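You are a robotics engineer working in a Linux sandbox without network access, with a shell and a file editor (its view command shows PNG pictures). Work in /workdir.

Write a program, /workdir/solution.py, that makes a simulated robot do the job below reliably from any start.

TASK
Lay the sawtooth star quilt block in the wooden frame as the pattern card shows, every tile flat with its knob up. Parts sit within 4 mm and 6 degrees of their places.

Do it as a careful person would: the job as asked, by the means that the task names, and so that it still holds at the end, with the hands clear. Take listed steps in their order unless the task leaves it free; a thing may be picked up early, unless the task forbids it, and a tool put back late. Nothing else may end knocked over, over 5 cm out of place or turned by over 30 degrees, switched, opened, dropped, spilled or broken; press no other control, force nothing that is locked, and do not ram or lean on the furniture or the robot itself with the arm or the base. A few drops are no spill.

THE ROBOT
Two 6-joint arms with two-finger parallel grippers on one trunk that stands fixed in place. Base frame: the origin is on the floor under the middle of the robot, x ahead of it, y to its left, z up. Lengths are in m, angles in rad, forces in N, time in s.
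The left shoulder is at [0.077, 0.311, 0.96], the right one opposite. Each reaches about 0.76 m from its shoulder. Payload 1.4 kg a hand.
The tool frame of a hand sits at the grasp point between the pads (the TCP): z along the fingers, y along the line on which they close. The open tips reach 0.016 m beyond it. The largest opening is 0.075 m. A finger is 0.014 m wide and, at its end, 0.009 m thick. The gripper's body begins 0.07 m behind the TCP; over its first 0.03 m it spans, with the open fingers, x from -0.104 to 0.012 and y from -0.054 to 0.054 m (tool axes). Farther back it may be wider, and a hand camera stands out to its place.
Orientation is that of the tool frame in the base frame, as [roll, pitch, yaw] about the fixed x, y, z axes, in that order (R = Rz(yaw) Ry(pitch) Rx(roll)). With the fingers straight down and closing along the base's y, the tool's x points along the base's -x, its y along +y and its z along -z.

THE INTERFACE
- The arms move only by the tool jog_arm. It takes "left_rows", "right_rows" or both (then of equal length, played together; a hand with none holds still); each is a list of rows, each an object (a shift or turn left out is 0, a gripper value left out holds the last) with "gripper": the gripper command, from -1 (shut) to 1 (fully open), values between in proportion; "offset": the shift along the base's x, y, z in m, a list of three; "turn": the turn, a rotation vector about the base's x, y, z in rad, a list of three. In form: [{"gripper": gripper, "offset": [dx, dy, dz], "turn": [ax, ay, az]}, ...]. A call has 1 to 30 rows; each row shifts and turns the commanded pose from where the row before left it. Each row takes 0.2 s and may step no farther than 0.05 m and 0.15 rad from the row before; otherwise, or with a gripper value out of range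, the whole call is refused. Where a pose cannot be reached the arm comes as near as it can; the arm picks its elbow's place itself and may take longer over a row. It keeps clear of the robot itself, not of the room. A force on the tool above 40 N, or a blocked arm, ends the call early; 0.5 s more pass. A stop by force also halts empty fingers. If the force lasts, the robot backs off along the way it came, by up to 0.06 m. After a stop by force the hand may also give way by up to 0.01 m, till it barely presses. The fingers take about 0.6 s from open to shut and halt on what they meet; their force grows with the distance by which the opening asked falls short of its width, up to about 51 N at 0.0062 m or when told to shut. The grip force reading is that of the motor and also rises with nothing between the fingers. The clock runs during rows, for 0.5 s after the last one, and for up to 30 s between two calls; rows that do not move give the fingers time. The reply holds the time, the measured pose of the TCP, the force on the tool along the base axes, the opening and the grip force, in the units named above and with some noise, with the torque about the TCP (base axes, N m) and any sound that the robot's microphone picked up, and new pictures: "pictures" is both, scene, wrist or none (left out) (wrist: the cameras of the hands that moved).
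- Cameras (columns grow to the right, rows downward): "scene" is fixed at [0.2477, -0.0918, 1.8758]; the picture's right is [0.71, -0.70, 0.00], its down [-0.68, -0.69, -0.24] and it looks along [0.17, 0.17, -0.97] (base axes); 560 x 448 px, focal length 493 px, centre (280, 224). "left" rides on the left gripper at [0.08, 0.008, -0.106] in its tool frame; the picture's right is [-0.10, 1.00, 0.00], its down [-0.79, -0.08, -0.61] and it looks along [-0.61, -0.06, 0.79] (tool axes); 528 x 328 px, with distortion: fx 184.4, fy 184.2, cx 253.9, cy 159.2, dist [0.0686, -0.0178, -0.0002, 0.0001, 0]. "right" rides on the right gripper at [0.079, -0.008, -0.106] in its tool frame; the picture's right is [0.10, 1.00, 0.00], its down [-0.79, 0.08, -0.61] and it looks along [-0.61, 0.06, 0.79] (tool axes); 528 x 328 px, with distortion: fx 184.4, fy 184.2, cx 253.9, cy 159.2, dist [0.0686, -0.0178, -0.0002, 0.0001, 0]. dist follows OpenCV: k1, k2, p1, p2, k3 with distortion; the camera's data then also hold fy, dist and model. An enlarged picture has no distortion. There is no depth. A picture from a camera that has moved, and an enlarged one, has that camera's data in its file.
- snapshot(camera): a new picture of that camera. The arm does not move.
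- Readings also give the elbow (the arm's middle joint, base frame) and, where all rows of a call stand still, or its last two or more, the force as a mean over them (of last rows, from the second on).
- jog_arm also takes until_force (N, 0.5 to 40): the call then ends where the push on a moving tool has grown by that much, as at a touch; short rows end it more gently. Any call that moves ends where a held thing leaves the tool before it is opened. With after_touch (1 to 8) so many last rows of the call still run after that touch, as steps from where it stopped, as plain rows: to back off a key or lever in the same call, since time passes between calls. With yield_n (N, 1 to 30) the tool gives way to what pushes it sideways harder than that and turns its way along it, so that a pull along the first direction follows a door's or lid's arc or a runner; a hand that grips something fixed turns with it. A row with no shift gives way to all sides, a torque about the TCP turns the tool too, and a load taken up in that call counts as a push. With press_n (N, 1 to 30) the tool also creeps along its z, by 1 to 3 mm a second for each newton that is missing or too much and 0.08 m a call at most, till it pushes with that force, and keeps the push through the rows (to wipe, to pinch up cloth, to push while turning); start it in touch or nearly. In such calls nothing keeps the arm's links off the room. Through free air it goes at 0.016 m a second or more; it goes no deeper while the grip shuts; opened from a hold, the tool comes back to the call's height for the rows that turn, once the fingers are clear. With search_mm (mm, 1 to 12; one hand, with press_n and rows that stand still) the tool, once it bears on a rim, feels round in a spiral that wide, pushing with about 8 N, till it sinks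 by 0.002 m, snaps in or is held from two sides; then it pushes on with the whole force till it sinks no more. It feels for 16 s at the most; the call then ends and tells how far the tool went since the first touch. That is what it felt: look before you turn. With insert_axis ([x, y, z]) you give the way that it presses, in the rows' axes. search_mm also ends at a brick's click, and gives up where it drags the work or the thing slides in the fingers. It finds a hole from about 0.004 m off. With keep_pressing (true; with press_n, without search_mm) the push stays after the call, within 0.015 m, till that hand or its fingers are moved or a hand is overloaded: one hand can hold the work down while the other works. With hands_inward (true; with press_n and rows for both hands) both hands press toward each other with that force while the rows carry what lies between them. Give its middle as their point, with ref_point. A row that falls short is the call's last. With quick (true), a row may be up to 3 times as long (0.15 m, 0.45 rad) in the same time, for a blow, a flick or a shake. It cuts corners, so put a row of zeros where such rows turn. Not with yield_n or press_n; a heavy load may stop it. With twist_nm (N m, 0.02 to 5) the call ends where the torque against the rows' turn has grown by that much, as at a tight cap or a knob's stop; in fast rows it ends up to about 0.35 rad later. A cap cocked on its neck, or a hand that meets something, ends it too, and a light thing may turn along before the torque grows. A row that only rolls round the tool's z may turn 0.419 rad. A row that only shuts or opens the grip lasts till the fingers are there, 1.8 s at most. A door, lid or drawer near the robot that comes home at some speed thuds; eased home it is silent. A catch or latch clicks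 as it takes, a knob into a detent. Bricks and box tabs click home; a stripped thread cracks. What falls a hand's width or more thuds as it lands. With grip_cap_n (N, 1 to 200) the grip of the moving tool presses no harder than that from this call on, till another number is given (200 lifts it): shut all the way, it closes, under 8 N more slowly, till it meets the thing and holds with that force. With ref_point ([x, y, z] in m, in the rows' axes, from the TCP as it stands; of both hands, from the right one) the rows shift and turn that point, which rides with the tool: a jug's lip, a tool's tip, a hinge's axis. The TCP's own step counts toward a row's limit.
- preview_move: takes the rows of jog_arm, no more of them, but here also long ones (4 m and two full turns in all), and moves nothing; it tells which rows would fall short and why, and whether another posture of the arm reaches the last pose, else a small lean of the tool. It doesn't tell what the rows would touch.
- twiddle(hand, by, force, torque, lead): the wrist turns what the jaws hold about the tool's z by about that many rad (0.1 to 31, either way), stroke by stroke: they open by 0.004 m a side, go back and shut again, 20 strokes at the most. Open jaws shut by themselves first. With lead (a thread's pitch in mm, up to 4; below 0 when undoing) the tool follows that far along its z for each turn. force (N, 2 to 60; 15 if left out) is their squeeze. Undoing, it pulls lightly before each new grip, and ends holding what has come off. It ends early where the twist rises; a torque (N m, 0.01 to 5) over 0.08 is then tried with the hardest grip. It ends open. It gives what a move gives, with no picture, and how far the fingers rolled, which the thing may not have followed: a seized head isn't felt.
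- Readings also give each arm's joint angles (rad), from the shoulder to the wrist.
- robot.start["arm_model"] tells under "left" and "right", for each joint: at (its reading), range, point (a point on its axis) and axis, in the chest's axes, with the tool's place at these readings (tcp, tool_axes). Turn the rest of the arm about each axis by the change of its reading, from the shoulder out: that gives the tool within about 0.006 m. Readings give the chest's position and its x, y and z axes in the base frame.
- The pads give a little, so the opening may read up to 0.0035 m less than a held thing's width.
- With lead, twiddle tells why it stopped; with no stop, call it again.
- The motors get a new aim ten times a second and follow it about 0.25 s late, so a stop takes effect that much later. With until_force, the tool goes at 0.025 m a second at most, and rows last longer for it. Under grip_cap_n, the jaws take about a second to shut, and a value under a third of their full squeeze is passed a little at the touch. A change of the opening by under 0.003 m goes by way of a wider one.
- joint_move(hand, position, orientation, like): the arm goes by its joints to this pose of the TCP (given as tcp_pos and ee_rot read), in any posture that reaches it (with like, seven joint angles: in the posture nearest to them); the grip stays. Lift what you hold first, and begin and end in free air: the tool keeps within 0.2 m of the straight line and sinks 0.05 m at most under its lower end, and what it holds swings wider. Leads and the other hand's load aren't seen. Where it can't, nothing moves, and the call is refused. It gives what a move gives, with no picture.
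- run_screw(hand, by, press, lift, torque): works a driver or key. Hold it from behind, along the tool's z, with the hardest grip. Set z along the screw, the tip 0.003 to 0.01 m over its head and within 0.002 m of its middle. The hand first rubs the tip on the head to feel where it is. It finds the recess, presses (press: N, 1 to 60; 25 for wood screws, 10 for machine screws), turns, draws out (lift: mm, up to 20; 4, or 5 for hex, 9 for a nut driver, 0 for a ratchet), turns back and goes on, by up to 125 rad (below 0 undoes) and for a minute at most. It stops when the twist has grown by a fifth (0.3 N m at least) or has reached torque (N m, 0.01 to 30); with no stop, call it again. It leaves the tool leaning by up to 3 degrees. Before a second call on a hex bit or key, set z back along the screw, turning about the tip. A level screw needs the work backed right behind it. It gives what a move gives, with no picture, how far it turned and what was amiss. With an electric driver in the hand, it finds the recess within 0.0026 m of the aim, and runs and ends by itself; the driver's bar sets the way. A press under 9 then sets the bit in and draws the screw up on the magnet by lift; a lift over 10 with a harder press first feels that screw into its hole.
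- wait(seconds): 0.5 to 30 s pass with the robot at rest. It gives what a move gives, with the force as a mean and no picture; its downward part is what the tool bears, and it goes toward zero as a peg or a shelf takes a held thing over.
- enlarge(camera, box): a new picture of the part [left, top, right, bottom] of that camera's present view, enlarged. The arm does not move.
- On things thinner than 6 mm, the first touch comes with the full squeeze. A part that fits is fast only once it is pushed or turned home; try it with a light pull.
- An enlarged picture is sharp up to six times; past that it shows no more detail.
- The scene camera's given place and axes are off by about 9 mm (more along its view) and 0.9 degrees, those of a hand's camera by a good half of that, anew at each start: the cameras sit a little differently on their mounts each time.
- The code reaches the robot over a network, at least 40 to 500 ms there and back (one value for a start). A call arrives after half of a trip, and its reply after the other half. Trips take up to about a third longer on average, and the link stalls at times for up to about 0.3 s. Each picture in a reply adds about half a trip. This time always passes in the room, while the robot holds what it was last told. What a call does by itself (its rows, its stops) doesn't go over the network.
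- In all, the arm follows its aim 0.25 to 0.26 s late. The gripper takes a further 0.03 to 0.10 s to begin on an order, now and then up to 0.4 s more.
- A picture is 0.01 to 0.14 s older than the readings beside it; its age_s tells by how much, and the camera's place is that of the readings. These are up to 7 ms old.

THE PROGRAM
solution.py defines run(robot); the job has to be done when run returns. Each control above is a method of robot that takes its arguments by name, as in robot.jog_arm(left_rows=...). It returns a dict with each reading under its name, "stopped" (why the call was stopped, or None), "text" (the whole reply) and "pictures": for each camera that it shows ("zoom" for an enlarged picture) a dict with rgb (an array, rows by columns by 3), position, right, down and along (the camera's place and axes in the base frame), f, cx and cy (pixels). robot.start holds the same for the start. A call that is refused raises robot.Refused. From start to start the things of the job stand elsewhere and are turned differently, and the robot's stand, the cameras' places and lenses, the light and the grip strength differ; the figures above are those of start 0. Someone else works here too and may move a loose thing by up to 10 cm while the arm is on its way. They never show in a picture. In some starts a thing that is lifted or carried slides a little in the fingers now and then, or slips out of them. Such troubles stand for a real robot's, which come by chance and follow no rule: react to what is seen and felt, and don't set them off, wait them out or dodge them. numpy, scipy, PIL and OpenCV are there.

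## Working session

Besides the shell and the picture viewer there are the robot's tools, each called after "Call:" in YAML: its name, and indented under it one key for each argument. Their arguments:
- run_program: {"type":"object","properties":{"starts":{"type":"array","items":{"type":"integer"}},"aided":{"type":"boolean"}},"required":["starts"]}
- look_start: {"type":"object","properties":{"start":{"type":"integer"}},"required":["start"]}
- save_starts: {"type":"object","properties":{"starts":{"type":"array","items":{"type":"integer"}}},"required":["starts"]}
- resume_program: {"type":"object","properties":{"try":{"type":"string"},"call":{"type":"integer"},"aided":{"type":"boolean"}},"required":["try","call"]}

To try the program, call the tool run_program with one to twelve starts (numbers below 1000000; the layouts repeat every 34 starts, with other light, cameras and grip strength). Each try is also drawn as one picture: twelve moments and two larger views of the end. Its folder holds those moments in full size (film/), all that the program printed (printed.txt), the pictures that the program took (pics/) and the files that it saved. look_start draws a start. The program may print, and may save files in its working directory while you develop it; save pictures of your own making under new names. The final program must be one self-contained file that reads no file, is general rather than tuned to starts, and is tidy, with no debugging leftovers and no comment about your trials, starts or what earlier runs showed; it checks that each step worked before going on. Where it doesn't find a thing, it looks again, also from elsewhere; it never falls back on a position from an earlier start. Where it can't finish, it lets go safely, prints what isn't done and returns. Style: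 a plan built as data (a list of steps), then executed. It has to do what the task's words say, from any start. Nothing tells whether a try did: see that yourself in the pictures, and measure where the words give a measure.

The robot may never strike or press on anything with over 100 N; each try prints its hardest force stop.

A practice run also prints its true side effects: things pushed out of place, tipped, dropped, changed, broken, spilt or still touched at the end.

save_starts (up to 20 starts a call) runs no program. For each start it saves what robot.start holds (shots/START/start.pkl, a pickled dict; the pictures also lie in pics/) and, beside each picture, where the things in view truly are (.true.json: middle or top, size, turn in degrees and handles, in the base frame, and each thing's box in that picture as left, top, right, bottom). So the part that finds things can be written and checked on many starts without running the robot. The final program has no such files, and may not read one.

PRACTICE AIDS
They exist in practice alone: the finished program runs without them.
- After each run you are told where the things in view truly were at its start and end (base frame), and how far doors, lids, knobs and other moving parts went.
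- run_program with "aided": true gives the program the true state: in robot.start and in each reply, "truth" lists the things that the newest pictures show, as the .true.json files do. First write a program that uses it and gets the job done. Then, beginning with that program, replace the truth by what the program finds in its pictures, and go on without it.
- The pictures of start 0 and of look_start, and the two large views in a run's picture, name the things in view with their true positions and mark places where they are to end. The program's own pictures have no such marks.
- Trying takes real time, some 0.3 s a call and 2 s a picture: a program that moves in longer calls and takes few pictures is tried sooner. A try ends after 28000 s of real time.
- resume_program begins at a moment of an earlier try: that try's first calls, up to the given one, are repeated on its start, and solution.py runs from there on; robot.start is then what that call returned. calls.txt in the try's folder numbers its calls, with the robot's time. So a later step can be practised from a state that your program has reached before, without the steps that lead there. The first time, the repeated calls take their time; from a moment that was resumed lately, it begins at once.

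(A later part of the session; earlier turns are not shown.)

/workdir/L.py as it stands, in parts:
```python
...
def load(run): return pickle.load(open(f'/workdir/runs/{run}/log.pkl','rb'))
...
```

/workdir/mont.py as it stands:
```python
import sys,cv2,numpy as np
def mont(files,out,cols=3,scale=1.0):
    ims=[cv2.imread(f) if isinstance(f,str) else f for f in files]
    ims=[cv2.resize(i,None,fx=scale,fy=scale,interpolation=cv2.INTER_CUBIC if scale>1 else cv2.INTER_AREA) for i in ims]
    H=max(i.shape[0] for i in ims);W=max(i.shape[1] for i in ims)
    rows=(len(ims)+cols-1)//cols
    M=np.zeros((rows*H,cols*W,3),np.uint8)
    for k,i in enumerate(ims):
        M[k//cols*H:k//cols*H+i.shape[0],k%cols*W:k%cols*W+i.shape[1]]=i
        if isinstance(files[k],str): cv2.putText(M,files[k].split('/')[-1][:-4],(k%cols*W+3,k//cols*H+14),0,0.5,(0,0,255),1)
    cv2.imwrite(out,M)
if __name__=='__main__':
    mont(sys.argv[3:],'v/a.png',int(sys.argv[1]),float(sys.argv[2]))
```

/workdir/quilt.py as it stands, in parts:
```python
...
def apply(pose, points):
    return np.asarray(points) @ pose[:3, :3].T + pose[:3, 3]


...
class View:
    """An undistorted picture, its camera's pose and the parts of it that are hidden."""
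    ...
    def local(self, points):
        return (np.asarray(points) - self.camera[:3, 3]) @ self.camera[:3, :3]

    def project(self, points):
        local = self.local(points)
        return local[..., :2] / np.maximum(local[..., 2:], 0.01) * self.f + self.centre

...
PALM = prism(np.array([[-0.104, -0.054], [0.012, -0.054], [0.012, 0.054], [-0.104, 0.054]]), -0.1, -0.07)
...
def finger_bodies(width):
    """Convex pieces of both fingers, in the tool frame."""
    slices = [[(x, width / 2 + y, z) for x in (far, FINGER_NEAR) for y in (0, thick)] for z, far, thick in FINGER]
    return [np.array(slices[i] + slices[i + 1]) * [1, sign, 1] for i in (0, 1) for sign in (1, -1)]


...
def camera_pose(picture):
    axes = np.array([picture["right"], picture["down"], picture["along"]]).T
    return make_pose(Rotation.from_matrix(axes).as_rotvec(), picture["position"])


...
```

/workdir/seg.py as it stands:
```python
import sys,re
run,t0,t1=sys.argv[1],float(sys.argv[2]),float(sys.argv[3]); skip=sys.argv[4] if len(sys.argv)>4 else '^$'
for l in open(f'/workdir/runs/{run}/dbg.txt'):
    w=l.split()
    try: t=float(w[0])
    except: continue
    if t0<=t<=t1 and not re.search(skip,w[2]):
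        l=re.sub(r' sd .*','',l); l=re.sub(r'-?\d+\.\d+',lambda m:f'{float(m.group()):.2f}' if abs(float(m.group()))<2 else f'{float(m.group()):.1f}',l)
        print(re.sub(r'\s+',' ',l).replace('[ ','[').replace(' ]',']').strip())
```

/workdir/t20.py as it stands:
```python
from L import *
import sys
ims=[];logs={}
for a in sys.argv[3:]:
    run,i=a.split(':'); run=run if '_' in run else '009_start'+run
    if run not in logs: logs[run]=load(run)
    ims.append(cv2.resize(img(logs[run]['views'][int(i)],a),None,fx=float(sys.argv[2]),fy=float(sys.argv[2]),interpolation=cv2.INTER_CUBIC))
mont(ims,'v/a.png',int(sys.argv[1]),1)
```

Call:
run_program:
  starts: [16,3,5,0,7,23,31]

```text
start 16: the program ran to its end; ended at 30 s after 21 calls; force stops 0; side effects: none; picture: runs/019_start16/film.png
truly, at the start (base frame, m): quilt block frame middle [0.37, -0.04, 0.755], turned -90.0 degrees; square tile middle [0.286, 0.191, 0.76], turned -94.0 degrees; square tile middle [0.369, -0.227, 0.76], turned 141.0 degrees; square tile middle [0.528, -0.081, 0.76], turned 121.0 degrees; square tile middle [0.564, -0.176, 0.757], turned -122.0 degrees; large triangle tile middle [0.288, 0.341, 0.754], turned -84.0 degrees; large triangle tile middle [0.239, -0.342, 0.76], turned 150.0 degrees; large triangle tile middle [0.609, 0.126, 0.752], turned 111.0 degrees; large triangle tile middle [0.616, -0.362, 0.752], turned -116.0 degrees; small triangle tile middle [0.416, 0.222, 0.76], turned 159.0 degrees; small triangle tile middle [0.196, 0.001, 0.752], turned -146.0 degrees; small triangle tile middle [0.637, 0.236, 0.752], turned 90.0 degrees; small triangle tile middle [0.338, -0.315, 0.76], turned -160.0 degrees; small triangle tile middle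 [0.252, -0.215, 0.76], turned 18.0 degrees; small triangle tile middle [0.472, 0.12, 0.76], turned 148.0 degrees; small triangle tile middle [0.384, -0.399, 0.757], turned 120.0 degrees
truly, at the end (base frame, m): quilt block frame middle [0.37, -0.04, 0.755], turned -90.0 degrees; square tile middle [0.286, 0.191, 0.76], turned -94.0 degrees; square tile middle [0.369, -0.227, 0.76], turned 141.0 degrees; square tile middle [0.528, -0.081, 0.76], turned 121.0 degrees; square tile middle [0.564, -0.176, 0.757], turned -122.0 degrees; large triangle tile middle [0.288, 0.341, 0.754], turned -84.0 degrees; large triangle tile middle [0.239, -0.342, 0.76], turned 150.0 degrees; large triangle tile middle [0.609, 0.126, 0.752], turned 111.0 degrees; large triangle tile middle [0.616, -0.362, 0.752], turned -116.0 degrees; small triangle tile middle [0.416, 0.222, 0.76], turned 159.0 degrees; small triangle tile middle [0.196, 0.001, 0.752], turned -146.0 degrees; small triangle tile middle [0.637, 0.236, 0.752], turned 90.0 degrees; small triangle tile middle [0.252, -0.215, 0.76], turned 18.0 degrees; small triangle tile middle [0.472, 0.12, 0.76], turned 148.0 degrees; small triangle tile middle [0.527, 0.23, 0.76], turned 164.0 degrees; pattern card middle [0.763, -0.081, 0.873], turned -90.0 degrees

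start 3: the program ran to its end; ended at 1277 s after 891 calls; force stops 0; side effects: none; picture: runs/019_start3/film.png
truly, at the start (base frame, m): quilt block frame middle [0.42, 0.01, 0.755], turned -90.0 degrees; square tile middle [0.394, 0.272, 0.76], turned -165.0 degrees; square tile middle [0.461, -0.265, 0.76], turned -90.0 degrees; square tile middle [0.474, 0.374, 0.756], turned 69.0 degrees; square tile middle [0.662, -0.321, 0.752], turned 21.0 degrees; large triangle tile middle [0.605, 0.082, 0.759], turned -178.0 degrees; large triangle tile middle [0.257, -0.213, 0.755], turned 132.0 degrees; large triangle tile middle [0.64, 0.201, 0.752], turned 110.0 degrees; large triangle tile middle [0.551, -0.265, 0.76], turned 94.0 degrees; small triangle tile middle [0.364, 0.38, 0.752], turned 65.0 degrees; small triangle tile middle [0.394, -0.202, 0.76], turned -17.0 degrees; small triangle tile middle [0.297, 0.32, 0.76], turned 96.0 degrees; small triangle tile middle [0.481, -0.345, 0.755], turned -21.0 degrees; small triangle tile middle [0.525, -0.171, 0.76], turned 112.0 degrees; small triangle tile middle [0.568, 0.376, 0.752], turned 175.0 degrees; small triangle tile middle [0.651, -0.191, 0.752], turned 126.0 degrees
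truly, at the end (base frame, m): quilt block frame middle [0.42, 0.009, 0.755], turned -90.0 degrees; square tile middle [0.352, 0.077, 0.766], turned 180.0 degrees; square tile middle [0.488, 0.077, 0.766], turned -90.0 degrees; square tile middle [0.351, -0.059, 0.766], turned 0.0 degrees; square tile middle [0.488, -0.06, 0.766], turned 0.0 degrees; large triangle tile middle [0.421, -0.058, 0.766], turned 0.0 degrees; large triangle tile middle [0.421, 0.076, 0.766], turned 180.0 degrees; large triangle tile middle [0.352, 0.009, 0.766], turned -90.0 degrees; large triangle tile middle [0.488, 0.008, 0.766], turned 90.0 degrees; small triangle tile middle [0.353, 0.033, 0.766], turned -90.0 degrees; small triangle tile middle [0.486, -0.015, 0.766], turned 90.0 degrees; small triangle tile middle [0.396, -0.058, 0.766], turned -1.0 degrees; small triangle tile middle [0.444, 0.075, 0.766], turned -180.0 degrees; small triangle tile middle [0.487, 0.032, 0.766], turned 89.0 degrees; small triangle tile middle [0.397, 0.076, 0.766], turned -180.0 degrees; small triangle tile middle [0.443, -0.059, 0.766], turned 0.0 degrees
Trying again: a yellow tile does not lie right.
Trying again: a yellow tile does not lie right.
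The block is laid.

start 5: the program ran to its end; ended at 1319 s after 976 calls; force stops 0; side effects: none; picture: runs/019_start5/film.png
truly, at the start (base frame, m): quilt block frame middle [0.37, -0.09, 0.755], turned -90.0 degrees; square tile middle [0.274, 0.122, 0.76], turned 127.0 degrees; square tile middle [0.542, -0.157, 0.76], turned 111.0 degrees; square tile middle [0.602, 0.052, 0.752], turned -19.0 degrees; square tile middle [0.249, -0.38, 0.76], turned 135.0 degrees; large triangle tile middle [0.552, -0.077, 0.76], turned 153.0 degrees; large triangle tile middle [0.387, -0.267, 0.76], turned -21.0 degrees; large triangle tile middle [0.53, 0.271, 0.757], turned 87.0 degrees; large triangle tile middle [0.501, -0.365, 0.76], turned 94.0 degrees; small triangle tile middle [0.276, 0.335, 0.752], turned -144.0 degrees; small triangle tile middle [0.615, -0.345, 0.752], turned 3.0 degrees; small triangle tile middle [0.274, 0.244, 0.76], turned -146.0 degrees; small triangle tile middle [0.634, -0.428, 0.752], turned 38.0 degrees; small triangle tile middle [0.434, -0.413, 0.76], turned 174.0 degrees; small triangle tile middle [0.362, 0.08, 0.76], turned 160.0 degrees; small triangle tile middle [0.32, -0.47, 0.752], turned -90.0 degrees
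truly, at the end (base frame, m): quilt block frame middle [0.37, -0.091, 0.755], turned -90.0 degrees; square tile middle [0.438, -0.023, 0.766], turned 90.0 degrees; square tile middle [0.302, -0.022, 0.766], turned 180.0 degrees; square tile middle [0.438, -0.159, 0.766], turned -90.0 degrees; square tile middle [0.301, -0.158, 0.766], turned 180.0 degrees; large triangle tile middle [0.37, -0.159, 0.766], turned 0.0 degrees; large triangle tile middle [0.437, -0.092, 0.766], turned 90.0 degrees; large triangle tile middle [0.302, -0.091, 0.766], turned -89.0 degrees; large triangle tile middle [0.371, -0.023, 0.766], turned 180.0 degrees; small triangle tile middle [0.303, -0.067, 0.766], turned -90.0 degrees; small triangle tile middle [0.437, -0.114, 0.766], turned 89.0 degrees; small triangle tile middle [0.394, -0.024, 0.766], turned 180.0 degrees; small triangle tile middle [0.346, -0.158, 0.766], turned 0.0 degrees; small triangle tile middle [0.346, -0.023, 0.766], turned -180.0 degrees; small triangle tile middle [0.437, -0.067, 0.766], turned 89.0 degrees; small triangle tile middle [0.303, -0.114, 0.766], turned -89.0 degrees
Trying again: the blue tile cannot be lined up.
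Trying again: the blue tile has slid in the fingers.
Trying again: the blue tile has slid in the fingers.
Trying again: the blue tile cannot be lined up.
The block is laid.

start 0: the program ran to its end; ended at 1177 s after 874 calls; force stops 0; side effects: none; picture: runs/019_start0/film.png
truly, at the start (base frame, m): quilt block frame middle [0.42, 0.06, 0.755], turned -90.0 degrees; square tile middle [0.402, 0.397, 0.76], turned 10.0 degrees; square tile middle [0.395, -0.123, 0.76], turned -106.0 degrees; square tile middle [0.652, 0.231, 0.752], turned 115.0 degrees; square tile middle [0.678, -0.104, 0.752], turned -46.0 degrees; large triangle tile middle [0.588, 0.434, 0.754], turned -72.0 degrees; large triangle tile middle [0.315, -0.288, 0.759], turned -79.0 degrees; large triangle tile middle [0.532, 0.246, 0.76], turned -107.0 degrees; large triangle tile middle [0.567, -0.236, 0.76], turned -93.0 degrees; small triangle tile middle [0.309, 0.403, 0.76], turned -18.0 degrees; small triangle tile middle [0.643, -0.014, 0.752], turned 152.0 degrees; small triangle tile middle [0.406, 0.311, 0.76], turned 2.0 degrees; small triangle tile middle [0.496, -0.199, 0.76], turned -58.0 degrees; small triangle tile middle [0.485, -0.108, 0.76], turned -175.0 degrees; small triangle tile middle [0.647, 0.337, 0.752], turned -71.0 degrees; small triangle tile middle [0.44, -0.327, 0.752], turned -37.0 degrees
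truly, at the end (base frame, m): quilt block frame middle [0.422, 0.062, 0.755], turned -90.0 degrees; square tile middle [0.353, 0.129, 0.766], turned 0.0 degrees; square tile middle [0.489, 0.13, 0.766], turned -90.0 degrees; square tile middle [0.354, -0.007, 0.766], turned 90.0 degrees; square tile middle [0.49, -0.006, 0.766], turned 0.0 degrees; large triangle tile middle [0.422, 0.128, 0.766], turned -180.0 degrees; large triangle tile middle [0.424, -0.006, 0.766], turned 0.0 degrees; large triangle tile middle [0.49, 0.061, 0.766], turned 91.0 degrees; large triangle tile middle [0.354, 0.061, 0.766], turned -89.0 degrees; small triangle tile middle [0.445, 0.129, 0.766], turned -180.0 degrees; small triangle tile middle [0.399, -0.007, 0.766], turned 0.0 degrees; small triangle tile middle [0.489, 0.04, 0.766], turned 90.0 degrees; small triangle tile middle [0.355, 0.086, 0.766], turned -90.0 degrees; small triangle tile middle [0.354, 0.037, 0.766], turned -88.0 degrees; small triangle tile middle [0.446, -0.006, 0.766], turned 0.0 degrees; small triangle tile middle [0.49, 0.085, 0.766], turned 90.0 degrees
Trying again: the red tile has slid in the fingers.
Trying again: the right arm was stopped: stopped in row 8 (right hand): the held thing left the tool; the commanded pose is now the measured one.
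Trying again: the blue tile has left the fingers.
The block is laid.

start 7: the program ran to its end; ended at 1363 s after 855 calls; force stops 0; side effects: none; picture: runs/019_start7/film.png
truly, at the start (base frame, m): quilt block frame middle [0.42, -0.04, 0.755], turned -90.0 degrees; square tile middle [0.298, 0.119, 0.76], turned -116.0 degrees; square tile middle [0.446, -0.286, 0.76], turned -83.0 degrees; square tile middle [0.364, 0.327, 0.756], turned 48.0 degrees; square tile middle [0.652, -0.209, 0.752], turned -128.0 degrees; large triangle tile middle [0.506, 0.236, 0.76], turned 175.0 degrees; large triangle tile middle [0.354, -0.309, 0.76], turned 26.0 degrees; large triangle tile middle [0.524, 0.333, 0.754], turned -104.0 degrees; large triangle tile middle [0.598, -0.373, 0.76], turned -40.0 degrees; small triangle tile middle [0.287, 0.234, 0.76], turned 145.0 degrees; small triangle tile middle [0.342, -0.225, 0.76], turned -101.0 degrees; small triangle tile middle [0.278, 0.314, 0.758], turned 65.0 degrees; small triangle tile middle [0.485, -0.408, 0.752], turned 151.0 degrees; small triangle tile middle [0.27, -0.221, 0.76], turned -53.0 degrees; small triangle tile middle [0.412, 0.13, 0.76], turned 160.0 degrees; small triangle tile middle [0.413, -0.197, 0.76], turned -31.0 degrees
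truly, at the end (base frame, m): quilt block frame middle [0.42, -0.04, 0.755], turned -90.0 degrees; square tile middle [0.352, 0.028, 0.766], turned -90.0 degrees; square tile middle [0.488, 0.028, 0.766], turned 0.0 degrees; square tile middle [0.352, -0.108, 0.766], turned 0.0 degrees; square tile middle [0.489, -0.108, 0.766], turned -180.0 degrees; large triangle tile middle [0.42, -0.107, 0.766], turned 0.0 degrees; large triangle tile middle [0.488, -0.039, 0.766], turned 90.0 degrees; large triangle tile middle [0.352, -0.04, 0.766], turned -90.0 degrees; large triangle tile middle [0.42, 0.027, 0.766], turned -180.0 degrees; small triangle tile middle [0.354, -0.017, 0.766], turned -90.0 degrees; small triangle tile middle [0.444, 0.027, 0.766], turned 180.0 degrees; small triangle tile middle [0.396, -0.107, 0.766], turned 1.0 degrees; small triangle tile middle [0.488, -0.064, 0.766], turned 90.0 degrees; small triangle tile middle [0.396, 0.027, 0.766], turned -180.0 degrees; small triangle tile middle [0.353, -0.064, 0.766], turned -89.0 degrees; small triangle tile middle [0.488, -0.017, 0.766], turned 90.0 degrees
Trying again: the red tile has slid in the fingers.
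Trying again: a blue tile is not where it was.
The block is laid.

start 23: the program ran to its end; ended at 2190 s after 1388 calls; force stops 0; side effects: none; picture: runs/019_start23/film.png
truly, at the start (base frame, m): quilt block frame middle [0.52, -0.09, 0.755], turned -90.0 degrees; square tile middle [0.367, 0.005, 0.757], turned 23.0 degrees; square tile middle [0.695, -0.101, 0.76], turned 103.0 degrees; square tile middle [0.505, 0.095, 0.76], turned 60.0 degrees; square tile middle [0.674, -0.286, 0.76], turned -47.0 degrees; large triangle tile middle [0.499, 0.185, 0.76], turned -85.0 degrees; large triangle tile middle [0.38, -0.421, 0.76], turned -111.0 degrees; large triangle tile middle [0.529, 0.303, 0.752], turned -30.0 degrees; large triangle tile middle [0.525, -0.447, 0.757], turned -13.0 degrees; small triangle tile middle [0.373, 0.136, 0.757], turned 64.0 degrees; small triangle tile middle [0.747, -0.211, 0.752], turned -33.0 degrees; small triangle tile middle [0.754, 0.162, 0.752], turned 67.0 degrees; small triangle tile middle [0.682, -0.36, 0.76], turned 14.0 degrees; small triangle tile middle [0.414, -0.248, 0.76], turned -80.0 degrees; small triangle tile middle [0.581, 0.057, 0.76], turned -177.0 degrees; small triangle tile middle [0.563, -0.362, 0.76], turned -103.0 degrees
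truly, at the end (base frame, m): quilt block frame middle [0.52, -0.09, 0.755], turned -90.0 degrees; square tile middle [0.588, -0.022, 0.766], turned -90.0 degrees; square tile middle [0.588, -0.158, 0.766], turned 90.0 degrees; square tile middle [0.452, -0.021, 0.766], turned 90.0 degrees; square tile middle [0.451, -0.158, 0.766], turned 0.0 degrees; large triangle tile middle [0.519, -0.158, 0.766], turned 0.0 degrees; large triangle tile middle [0.52, -0.022, 0.766], turned -180.0 degrees; large triangle tile middle [0.452, -0.089, 0.766], turned -91.0 degrees; large triangle tile middle [0.587, -0.089, 0.766], turned 90.0 degrees; small triangle tile middle [0.587, -0.114, 0.766], turned 90.0 degrees; small triangle tile middle [0.496, -0.156, 0.766], turned 0.0 degrees; small triangle tile middle [0.453, -0.066, 0.766], turned -90.0 degrees; small triangle tile middle [0.543, -0.023, 0.766], turned 180.0 degrees; small triangle tile middle [0.587, -0.066, 0.766], turned 89.0 degrees; small triangle tile middle [0.543, -0.156, 0.766], turned 0.0 degrees; small triangle tile middle [0.496, -0.023, 0.766], turned -180.0 degrees
Trying again: the left arm cannot get at the yellow tile.
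Trying again: the red tile has slid in the fingers.
Trying again: the red tile has slid in the fingers.
Trying again: the yellow tile cannot be lined up.
Trying again: a red tile does not lie right.
Trying again: the red tile cannot be lined up.
Trying again: the frame is not where it was.
Trying again: the frame is not where it was.
Trying again: the red tile has slid in the fingers.
Trying again: the fingers missed the knob of a yellow tile.
Trying again: the right arm cannot get at the yellow tile.
Trying again: the yellow tile has slid in the fingers.
Trying again: the blue tile has slid in the fingers.
Trying again: a blue tile is not where it was.
The block is laid.

start 31: the program ran to its end; ended at 2624 s after 1799 calls; force stops 0; side effects: none; picture: runs/019_start31/film.png
truly, at the start (base frame, m): quilt block frame middle [0.52, -0.19, 0.755], turned -90.0 degrees; square tile middle [0.391, -0.039, 0.76], turned 75.0 degrees; square tile middle [0.757, -0.333, 0.752], turned -71.0 degrees; square tile middle [0.542, 0.198, 0.752], turned -174.0 degrees; square tile middle [0.636, -0.431, 0.76], turned 78.0 degrees; large triangle tile middle [0.412, 0.189, 0.752], turned 7.0 degrees; large triangle tile middle [0.405, -0.473, 0.76], turned 92.0 degrees; large triangle tile middle [0.651, -0.02, 0.76], turned 86.0 degrees; large triangle tile middle [0.537, -0.437, 0.76], turned 159.0 degrees; small triangle tile middle [0.359, 0.04, 0.755], turned -172.0 degrees; small triangle tile middle [0.75, -0.421, 0.752], turned -61.0 degrees; small triangle tile middle [0.458, -0.003, 0.76], turned -81.0 degrees; small triangle tile middle [0.498, -0.526, 0.76], turned -71.0 degrees; small triangle tile middle [0.415, -0.348, 0.76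], turned -80.0 degrees; small triangle tile middle [0.651, 0.103, 0.76], turned -73.0 degrees; small triangle tile middle [0.754, -0.186, 0.752], turned 120.0 degrees
truly, at the end (base frame, m): quilt block frame middle [0.52, -0.191, 0.755], turned -89.0 degrees; square tile middle [0.451, -0.124, 0.766], turned 91.0 degrees; square tile middle [0.589, -0.259, 0.766], turned -179.0 degrees; square tile middle [0.453, -0.26, 0.766], turned 180.0 degrees; square tile middle [0.588, -0.122, 0.766], turned 91.0 degrees; large triangle tile middle [0.452, -0.192, 0.766], turned -89.0 degrees; large triangle tile middle [0.587, -0.19, 0.766], turned 90.0 degrees; large triangle tile middle [0.455, -0.398, 0.76], turned 0.0 degrees; large triangle tile middle [0.517, -0.124, 0.766], turned 180.0 degrees; small triangle tile middle [0.544, -0.125, 0.766], turned -179.0 degrees; small triangle tile middle [0.791, -0.382, 0.752], turned -89.0 degrees; small triangle tile middle [0.452, -0.168, 0.766], turned -89.0 degrees; small triangle tile middle [0.587, -0.214, 0.766], turned 90.0 degrees; small triangle tile middle [0.588, -0.167, 0.766], turned 89.0 degrees; small triangle tile middle [0.544, -0.258, 0.766], turned 2.0 degrees; small triangle tile middle [0.454, -0.215, 0.766], turned -90.0 degrees
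Trying again: the right arm cannot get at the red tile.
Trying again: a green tile is not where it was.
Trying again: the green tile has moved.
Trying again: the yellow tile has moved.
Trying again: the yellow tile has moved.
Trying again: the right arm cannot get at the yellow tile.
Trying again: the right arm cannot get at the yellow tile.
Trying again: the yellow tile has moved.
Trying again: the yellow tile has moved.
Trying again: the yellow tile has moved.
Trying again: a red tile is not where it was.
Trying again: the right arm cannot get at the yellow tile.
Trying again: the right arm cannot get at the yellow tile.
Trying again: the fingers missed the knob of a green tile.
Trying again: the green tile has moved.
Trying again: the green tile has slid in the fingers.
Trying again: the green tile cannot be lined up.
Trying again: the green tile has left the fingers.
Trying again: the green tile cannot be lined up.
Trying again: the fingers missed the knob of a green tile.
Trying again: the green tile cannot be lined up.
Trying again: the green tile cannot be lined up.
Trying again: a green tile does not lie right.
Trying again: the red tile cannot be lined up.
Trying again: a red tile is not where it was.
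Trying again: the yellow tile has slid in the fingers.
Trying again: no hand can get at a tile for a yellow place.
Trying again: no hand can get at a tile for a yellow place.
Trying again: the blue tile has slid in the fingers.
Trying again: the blue tile cannot be lined up.
Trying again: the blue tile cannot be lined up.
Not laid: green square, green square, green square, green square, red small, red small, red small, red small, yellow small, yellow small, yellow small, yellow small, blue large, blue large, blue large, blue large.
```

View /workdir/runs/019_start3/film.png

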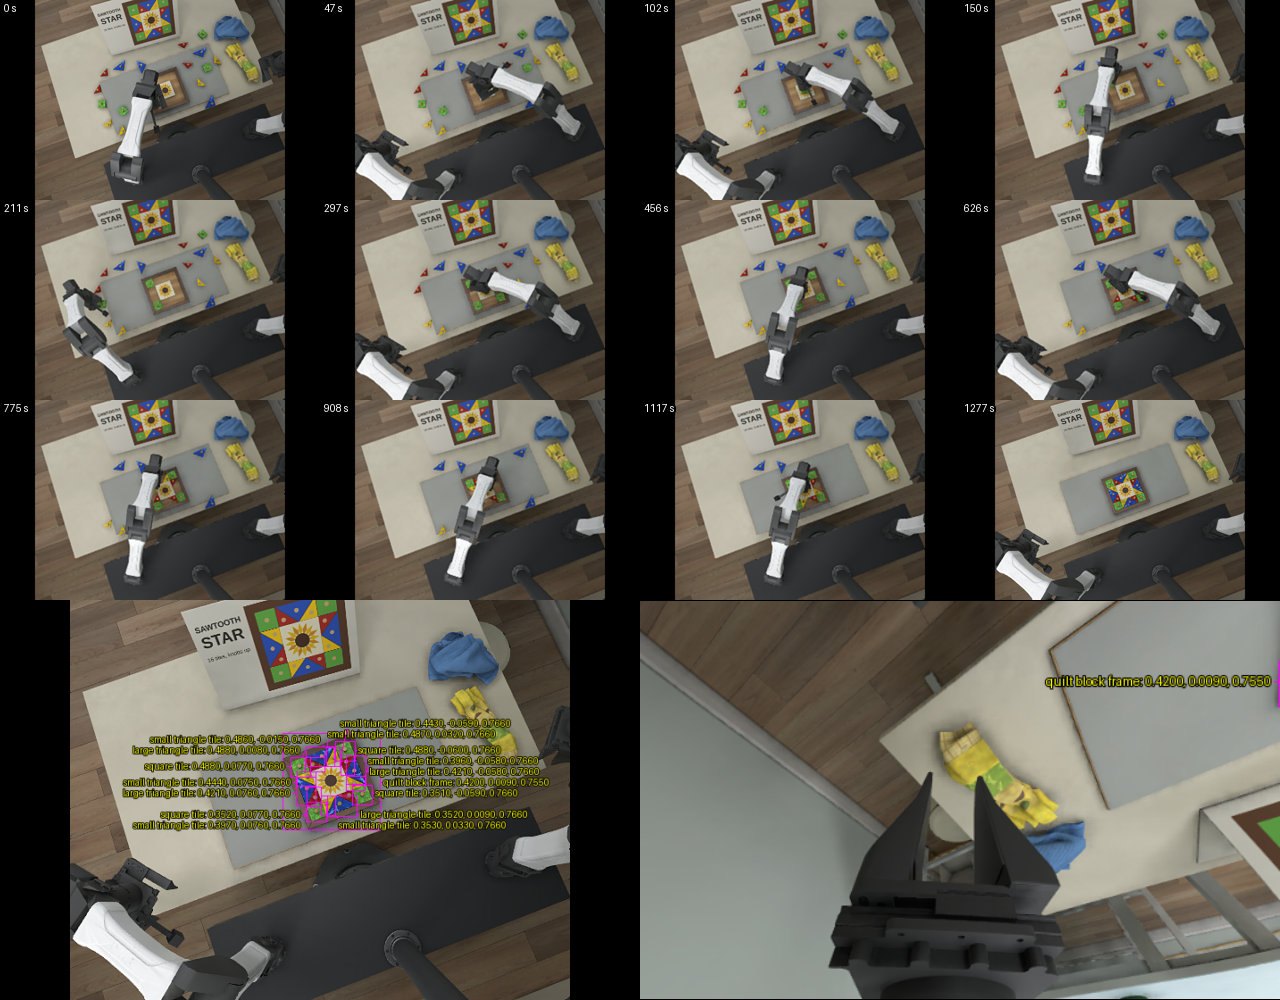

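```bash
cd /workdir; cat > t54.py <<'EOF'
from quilt import *
import pickle
out=pickle.load(open('runs/019_start16/hand.pkl','rb')); ims=[]
for z,hand,w in out:
    v=View(z,camera_pose(z)); im=cv2.resize(z['rgb'][...,::-1].copy(),None,fx=1.3,fy=1.3,interpolation=cv2.INTER_CUBIC)
    for b in [PALM,*finger_bodies(w)]:
        h=cv2.convexHull((v.project(apply(hand,b))*1.3).astype(np.int32)); cv2.polylines(im,[h],True,(0,255,0),1)
    ims.append(im); print(z['f'],v.local(hand[:3,3]),z['rgb'].shape)
cv2.imwrite('v/a.png',np.vstack([np.hstack(ims[:2]),np.hstack(ims[2:])]))
EOF
python3 t54.py
```

```text
1591.7 [ 0.146976   -0.20791371  0.91515778] (448, 560, 3)
1591.7 [ 0.1487038  -0.20815436  0.91682299] (448, 560, 3)
1591.7 [ 0.1494537  -0.21023097  0.91562587] (448, 560, 3)
1591.7 [ 0.14875944 -0.20874437  0.91385544] (448, 560, 3)
```

View /workdir/v/a.png

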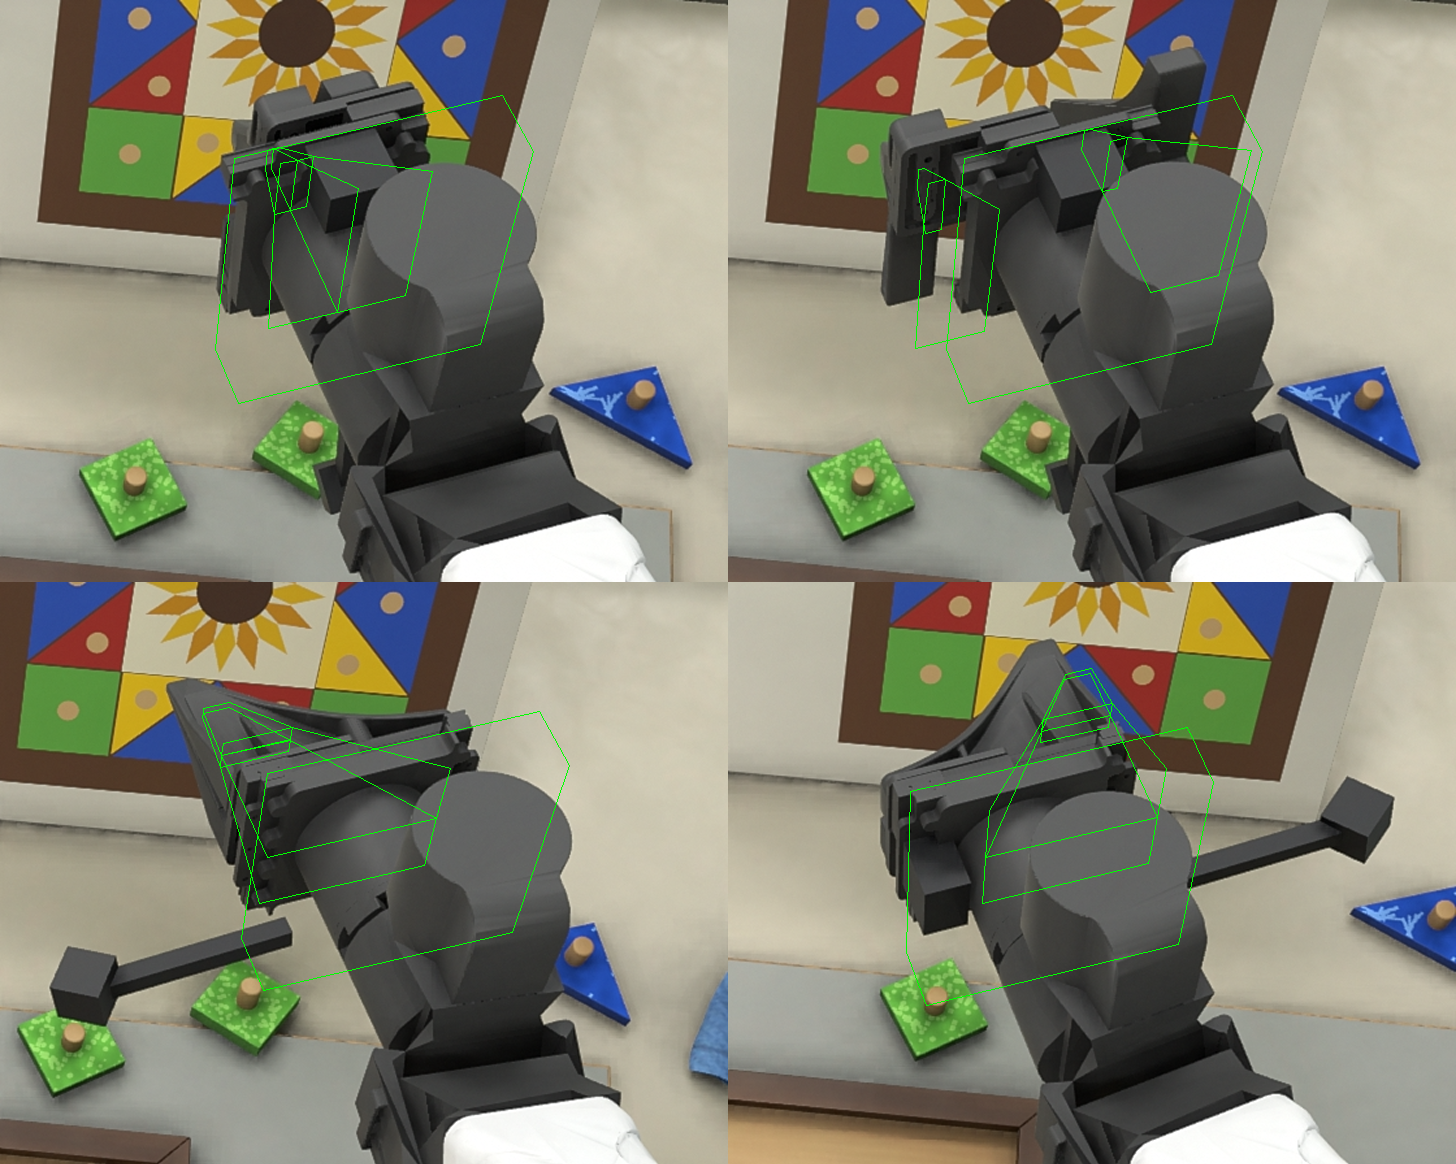

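```bash
cd /workdir; python3 seg.py 019_start31 100 760 'frame|spot|held|plate|unsq|take|insert|judge' | grep -v -E " tile (red|green|blue|yellow) 0\.[7-9].* \[.*\]$XXX" | cut -c1-135 | grep -v "pick error" | head -100
```

```text
113.3 v33 stroke off [-4.4 -0.48 11.7 -1.37 1.05 -3.6]
115.0 v34 SWEPT r 696.1 692.3 [9.0 -43.7 1.15]
115.0 v34 choose None None 11.7 right red [729.8 -124.9 745.3]
120.6 v35 tile red 0.63 117 [-3.5 -1.65 -2.2 0.84 2.0 -2.9]
120.6 v35 TROUBLE the right arm cannot get at the red tile
120.6 v35 sweep red [730.6 -122.8 742.4] -1.00 -1 right 2.5
125.8 v36 grasp right 2.3 47.9 [0.41 1.38 0.75 0.16 -0.21 -1.38]
127.8 v37 tile red 0.68 118 [-0.01 -0.23 2.4 -0.18 1.25 -0.09]
131.8 v37 stroke off [-8.4 -0.36 6.1 -0.38 1.97 -3.1]
133.6 v38 tile red 0.64 115 [-0.13 -5.3 97.1 18.1 -11.4 1.73]
133.6 v38 SWEPT r 691.4 680.5 [0.56 -52.2 1.73]
133.6 v38 sweep red [729.3 -176.8 743.9] -1.00 -1 right 3.0
136.4 v39 grasp right 3.2 44.8 [0.31 1.26 0.97 0.10 -0.07 -1.50]
138.6 v40 tile red 0.63 120 [3.6 0.81 1.20 -0.09 -0.36 0.41]
142.2 v41 tile red 0.68 119 [1.85 0.06 -4.1 0.54 -0.37 1.18]
146.2 v41 stroke off [-9.9 14.4 4.6 -1.95 -1. -5.8]
148.0 v42 tile red 0.69 116 [-12.5 -1.04 450.5 18.8 -8.7 1.13]
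148.0 v42 SWEPT r 680.3 675.8 [3.2 -53.3 1.13]
148.0 v42 choose None None 9.9 right red [732.1 -229.6 744.0]
153.4 v43 tile red 0.63 140 [14.8 -2.8 7.3 -0.90 1.60 -3.2]
153.4 v43 grasp right 10.2 44.0 [0.09 1.34 0.68 0.32 0.10 -0.10]
156.0 v44 tile red 0.55 140 [-37.0 36.3 -42.7 -0.70 -0.90 0.03]
161.4 v45 tile red 0.56 127 [-2.1 -2.5 -10.1 2.9 -2.2 1.17]
163.8 v46 tile red 0.53 134 [-1.86 3.0 12.6 -0.28 6.3 -0.16]
169.3 v47 tile red 0.52 131 [28.9 -7.5 54.6 3.9 -5.8 -0.35]
173.2 v47 destination False [462.2 77.3 748.4] [0.83 0.81 1.74 -0.24 -0.24 0.23]
182.4 v47 set down [-5.4 4.0 5.2 -1.55 0.62 4.8]
185.6 v48 sweep red [741.8 -181.6 739.4] -1.00 -1 right 2.1
193.1 v50 grasp right 2.3 47.8 [0.26 1.42 0.68 0.17 -0.07 -1.51]
204.8 v52 stroke off [-5.8 6.9 7.6 -3.8 0.88 -4.4]
206.6 v53 SWEPT r 713.1 706.5 [-1.66 -46.6 0.32]
206.6 v53 sweep red [764.7 -248.6 744.0] -1.00 -1 right 1.84
209.4 v54 grasp right 1.91 47.9 [0.19 1.38 0.76 0.13 -0.08 -1.51]
216.9 v56 tile red 0.67 138 [0.13 -1.05 -1.48 1.94 0.24 1.43]
220.8 v56 stroke off [-5.3 -11.7 7.7 1.18 1.68 1.39]
222.6 v57 tile red 0.42 141 [166.4 -41.1 322.2 14.4 -0.65 -8.7]
222.6 v57 SWEPT r 707.7 702.8 [-3.3 -41.0 -8.7]
222.6 v57 sweep red [762.7 -292.3 734.3] -1.00 -1 right 4.7
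225.7 v58 tile red 0.51 121 [-64.3 9.1 -54.2 -3.2 -7.8 2.5]
225.7 v58 grasp right 3.6 51.2 [0.15 1.41 0.76 0.07 -0.22 -1.39]
228.5 v59 tile red 0.45 140 [-8.4 15.8 41.9 0.21 1.33 0.97]
232.9 v59 stroke off [-7.4 -8.2 5.9 0.53 0.77 -0.24]
234.7 v60 SWEPT r 699.7 670.7 [-31.1 -53.9 5.3]
234.7 v60 sweep green [759.4 -336.0 739.1] 1.00 1 right 6.8
243.6 v61 tile green 0.31 121 [101.7 106.6 183.3 1.83 -47.8 -0.82]
248.9 v63 missing [0, 0, 0, 0]
248.9 v63 TROUBLE a green tile is not where it was
248.9 v63 sweep yellow [754.7 -411.2 739.2] 1.00 1 right 7.6
255.0 v64 tile yellow 0.68 118 [8.1 9.0 -87.3 4.0 -4.8 0.26]
255.0 v64 grasp right 7.6 45.2 [-0.27 1.47 0.55 0.31 0.08 1.48]
257.2 v65 tile yellow 0.68 115 [-0.57 1.09 -2.9 0.31 -0.59 0.51]
272.6 v67 stroke off [4.6 8.5 -3.4 0.56 1.28 -2.1]
274.4 v68 tile yellow 0.40 98 [0.93 13.0 60.0 44.0 -39.8 -21.5]
274.4 v68 SWEPT r 718.2 746.9 [29.8 4.8 -21.5]
274.4 v68 sweep yellow [798.6 -410.7 723.0] 1.00 1 left inf
274.4 v68 choose None None inf left yellow [798.6 -410.7 723.0]
274.4 v68 sweep green [756.5 -380.5 740.7] 1.00 1 right 6.1
280.1 v70 tile green 0.65 140 [-9.6 -9.3 -17.3 -0.41 -6.3 -0.30]
280.1 v70 grasp right 6.9 44.7 [-0.19 1.40 0.68 0.25 0.08 1.48]
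282.2 v71 tile green 0.60 153 [6.7 6.3 5.5 0.57 2.1 0.20]
287.8 v72 tile green 0.66 134 [-4.2 -0.29 4.0 1.72 -1.81 1.08]
299.5 v74 TROUBLE the green tile has moved
299.5 v74 sweep yellow [798.6 -410.7 723.0] 1.00 1 left inf
299.5 v74 choose None None inf left yellow [798.6 -410.7 723.0]
299.5 v74 sweep green [764.6 -354.8 740.8] 1.00 1 right 5.4
302.7 v75 grasp right 5.4 57.3 [-0.25 1.55 0.52 0.10 0.40 1.28]
304.9 v76 tile green 0.64 149 [-1.27 -7.3 -2.9 0.26 -1.08 0.13]
310.8 v77 tile green 0.64 149 [0.90 -1.84 -0.28 2.1 1.47 2.1]
314.8 v77 stroke off [1.24 -17.2 -4.7 4.4 -2.6 1.89]
316.9 v78 tile green 0.63 150 [3.5 3.9 -33.2 8.4 10.2 0.49]
316.9 v78 SWEPT r 708.7 689.1 [-17.6 42.6 0.49]
316.9 v78 sweep yellow [798.6 -410.7 723.0] 1.00 1 left inf
316.9 v78 choose None None inf left yellow [798.6 -410.7 723.0]
322.1 v79 sweep yellow [780.8 -392.5 740.4] 1.00 -1 right 4.4
328.0 v80 grasp right 4.2 56.4 [0.02 1.57 0.49 0.07 -0.24 -1.42]
341.9 v83 TROUBLE the yellow tile has moved
341.9 v83 sweep yellow [781.4 -387.3 742.0] 1.00 1 right 7.5
350.3 v84 grasp right 7.8 55.7 [-0.27 1.60 0.42 0.11 0.25 1.39]
365.2 v87 TROUBLE the yellow tile has moved
365.2 v87 sweep yellow [791.4 -370.9 741.6] 1.00 1 right 5.3
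367.8 v88 TROUBLE the right arm cannot get at the yellow tile
367.8 v88 sweep yellow [788.3 -373.9 745.4] 1.00 -1 right 3.4
376.7 v89 grasp right 3.2 56.3 [0.02 1.45 0.76 -0.09 -0.08 -1.52]
399.0 v93 stroke off [-10.8 -12.8 7.8 2.0 0.40 2.3]
400.8 v94 SWEPT r 728.7 720.4 [-14.3 -46.9 0.41]
400.8 v94 sweep yellow [771.4 -413.6 743.0] 1.00 1 right 6.5
409.5 v95 TROUBLE the right arm cannot get at the yellow tile
409.5 v95 sweep yellow [773.3 -412.5 739.7] 1.00 1 left inf
409.5 v95 choose None None inf left yellow [773.3 -412.5 739.7]
414.8 v96 sweep yellow [770.2 -415.3 739.4] 1.00 1 left inf
414.8 v96 choose None None inf left yellow [770.2 -415.3 739.4]
414.8 v96 choose None None 6.4 right green [638.8 -436.5 747.9]
418.1 v97 grasp right 6.4 30.0 [-0.22 1.10 1. 0.48 0.01 -0.03]
425.7 v99 destination False [522.2 -342.7 748.4] [-0.10 0.65 1.86 0.10 0.05 -0.09]
430.0 v99 set down [-3.0 13.1 -0.50 -2.3 -0.60 2.2]
433.1 v100 sweep yellow [770.2 -415.3 739.4] 1.00 1 right 4.2
438.4 v101 grasp right 5.2 56.8 [-0.30 1.50 0.64 -0. 0.25 1.39]
460.1 v105 TROUBLE the yellow tile has moved
460.1 v105 sweep yellow [769.9 -406.6 741.8] 1.00 1 right 4.6
462.4 v106 grasp right 4.7 56.6 [-0.30 1.47 0.70 -0.03 0.25 1.39]
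```

```bash
cd /workdir; cat L.py; R=019_start31; OMP_NUM_THREADS=1 python3 t20.py 3 0.95 $R:37 $R:38 $R:41 $R:56 $R:57 $R:61 $R:65 $R:67 $R:68 $R:71 $R:73 $R:74; python3 seg.py 019_start31 255 302 'frame|spot' | cut -c1-140
```

```text
"""log helpers"""
import pickle,glob,cv2,numpy as np
import quilt as Q
from quilt import *
from mont import mont
np.set_printoptions(precision=2,suppress=True,linewidth=200)
def load(run): return pickle.load(open(f'/workdir/runs/{run}/log.pkl','rb'))
def mkview(d):
    p=dict(d['picture']); p['rgb']=cv2.imdecode(p['png'],cv2.IMREAD_COLOR)
    v=View(p,d['camera'],d['hand']); v.hidden=v.covering([apply(d['hand'],b) for b in [*finger_bodies(d['width']),PALM]]); v.raw=p['rgb']; return v
def img(d,label=None):
    im=cv2.imdecode(d['picture']['png'],cv2.IMREAD_COLOR)[...,::-1].copy()
    if label is not None: cv2.putText(im,str(label),(4,16),0,0.6,(0,0,255),2)
    return im
def show(log,idx,cols=3,scale=1.0,out='v/a.png'):
    mont([cv2.resize(img(log['views'][i],i),(528,328)) for i in idx],out,cols,scale)
def draw(v,pose,edges,sc=2,im=None):
    if im is None: im=cv2.resize(v.raw[...,::-1].astype(np.uint8),None,fx=sc,fy=sc,interpolation=cv2.INTER_CUBIC)
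    E=edges(apply(inv(pose),v.camera[:3,3]))
    for u,m in zip(v.project(apply(pose,E[:,:3])),E[:,9]): cv2.circle(im,tuple(np.round((u+.5)*sc-.5).astype(int).tolist()),1,[(255,255,0),(255,255,0),(0,255,0),(255,0,255),(0,0,255)][int(m)],-1)
    return im
if __name__=='__main__':
    import sys
    show(load(sys.argv[1]),[int(a) for a in sys.argv[4:]],int(sys.argv[2]),float(sys.argv[3]))
255.0 v64 tile yellow 0.68 118 [8.1 9.0 -87.3 4.0 -4.8 0.26]
255.0 v64 grasp right 7.6 45.2 [-0.27 1.47 0.55 0.31 0.08 1.48]
257.2 v65 tile yellow 0.68 115 [-0.57 1.09 -2.9 0.31 -0.59 0.51]
257.2 v65 pick error 3.6 [-12.3 -0.95 2.4] [-0.35 -1.91 -8.9]
262.6 v66 tile yellow 0.73 111 [-15.8 -11.6 -31.5 7.1 1.76 2.6]
262.6 v66 pick error 4.2 [23.8 -4.1 -10.9] [-1.60 8.6 7.3]
267.9 v67 tile yellow 0.74 111 [0.81 5.8 55.0 2.8 -0.75 1.95]
267.9 v67 pick error 1.18 [-9.3 5.4 6.9] [0.79 2.6 1.72]
272.6 v67 stroke off [4.6 8.5 -3.4 0.56 1.28 -2.1]
274.4 v68 tile yellow 0.40 98 [0.93 13.0 60.0 44.0 -39.8 -21.5]
274.4 v68 SWEPT r 718.2 746.9 [29.8 4.8 -21.5]
274.4 v68 sweep yellow [798.6 -410.7 723.0] 1.00 1 left inf
274.4 v68 choose None None inf left yellow [798.6 -410.7 723.0]
274.4 v68 sweep green [756.5 -380.5 740.7] 1.00 1 right 6.1
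277.1 v69 tile green 0.78 123 [2.3 2.9 77.0 3.6 27.4 -0.64]
280.1 v70 tile green 0.65 140 [-9.6 -9.3 -17.3 -0.41 -6.3 -0.30]
280.1 v70 grasp right 6.9 44.7 [-0.19 1.40 0.68 0.25 0.08 1.48]
282.2 v71 tile green 0.60 153 [6.7 6.3 5.5 0.57 2.1 0.20]
282.2 v71 pick error 3.1 [-6.5 -0.80 5.2] [-3.1 -0.95 -7.5]
287.8 v72 tile green 0.66 134 [-4.2 -0.29 4.0 1.72 -1.81 1.08]
287.8 v72 pick error 4.5 [-23.6 4.9 -0.02] [1.72 -4.0 -10.6]
293.1 v73 tile green 0.73 153 [1.02 -2.4 7.0 1.28 4.6 0.38]
293.1 v73 pick error 3.5 [-21.4 0.97 11.4] [-6.2 -4.9 -6.7]
299.5 v74 tile green 0.70 137 [1.98 2.4 3.8 1.30 -0.26 -0.63]
299.5 v74 pick error 11.4 [-54.6 -1.12 -10.9] [-1.55 -10.8 -26.4]
299.5 v74 TROUBLE the green tile has moved
299.5 v74 sweep yellow [798.6 -410.7 723.0] 1.00 1 left inf
299.5 v74 choose None None inf left yellow [798.6 -410.7 723.0]
299.5 v74 sweep green [764.6 -354.8 740.8] 1.00 1 right 5.4
```

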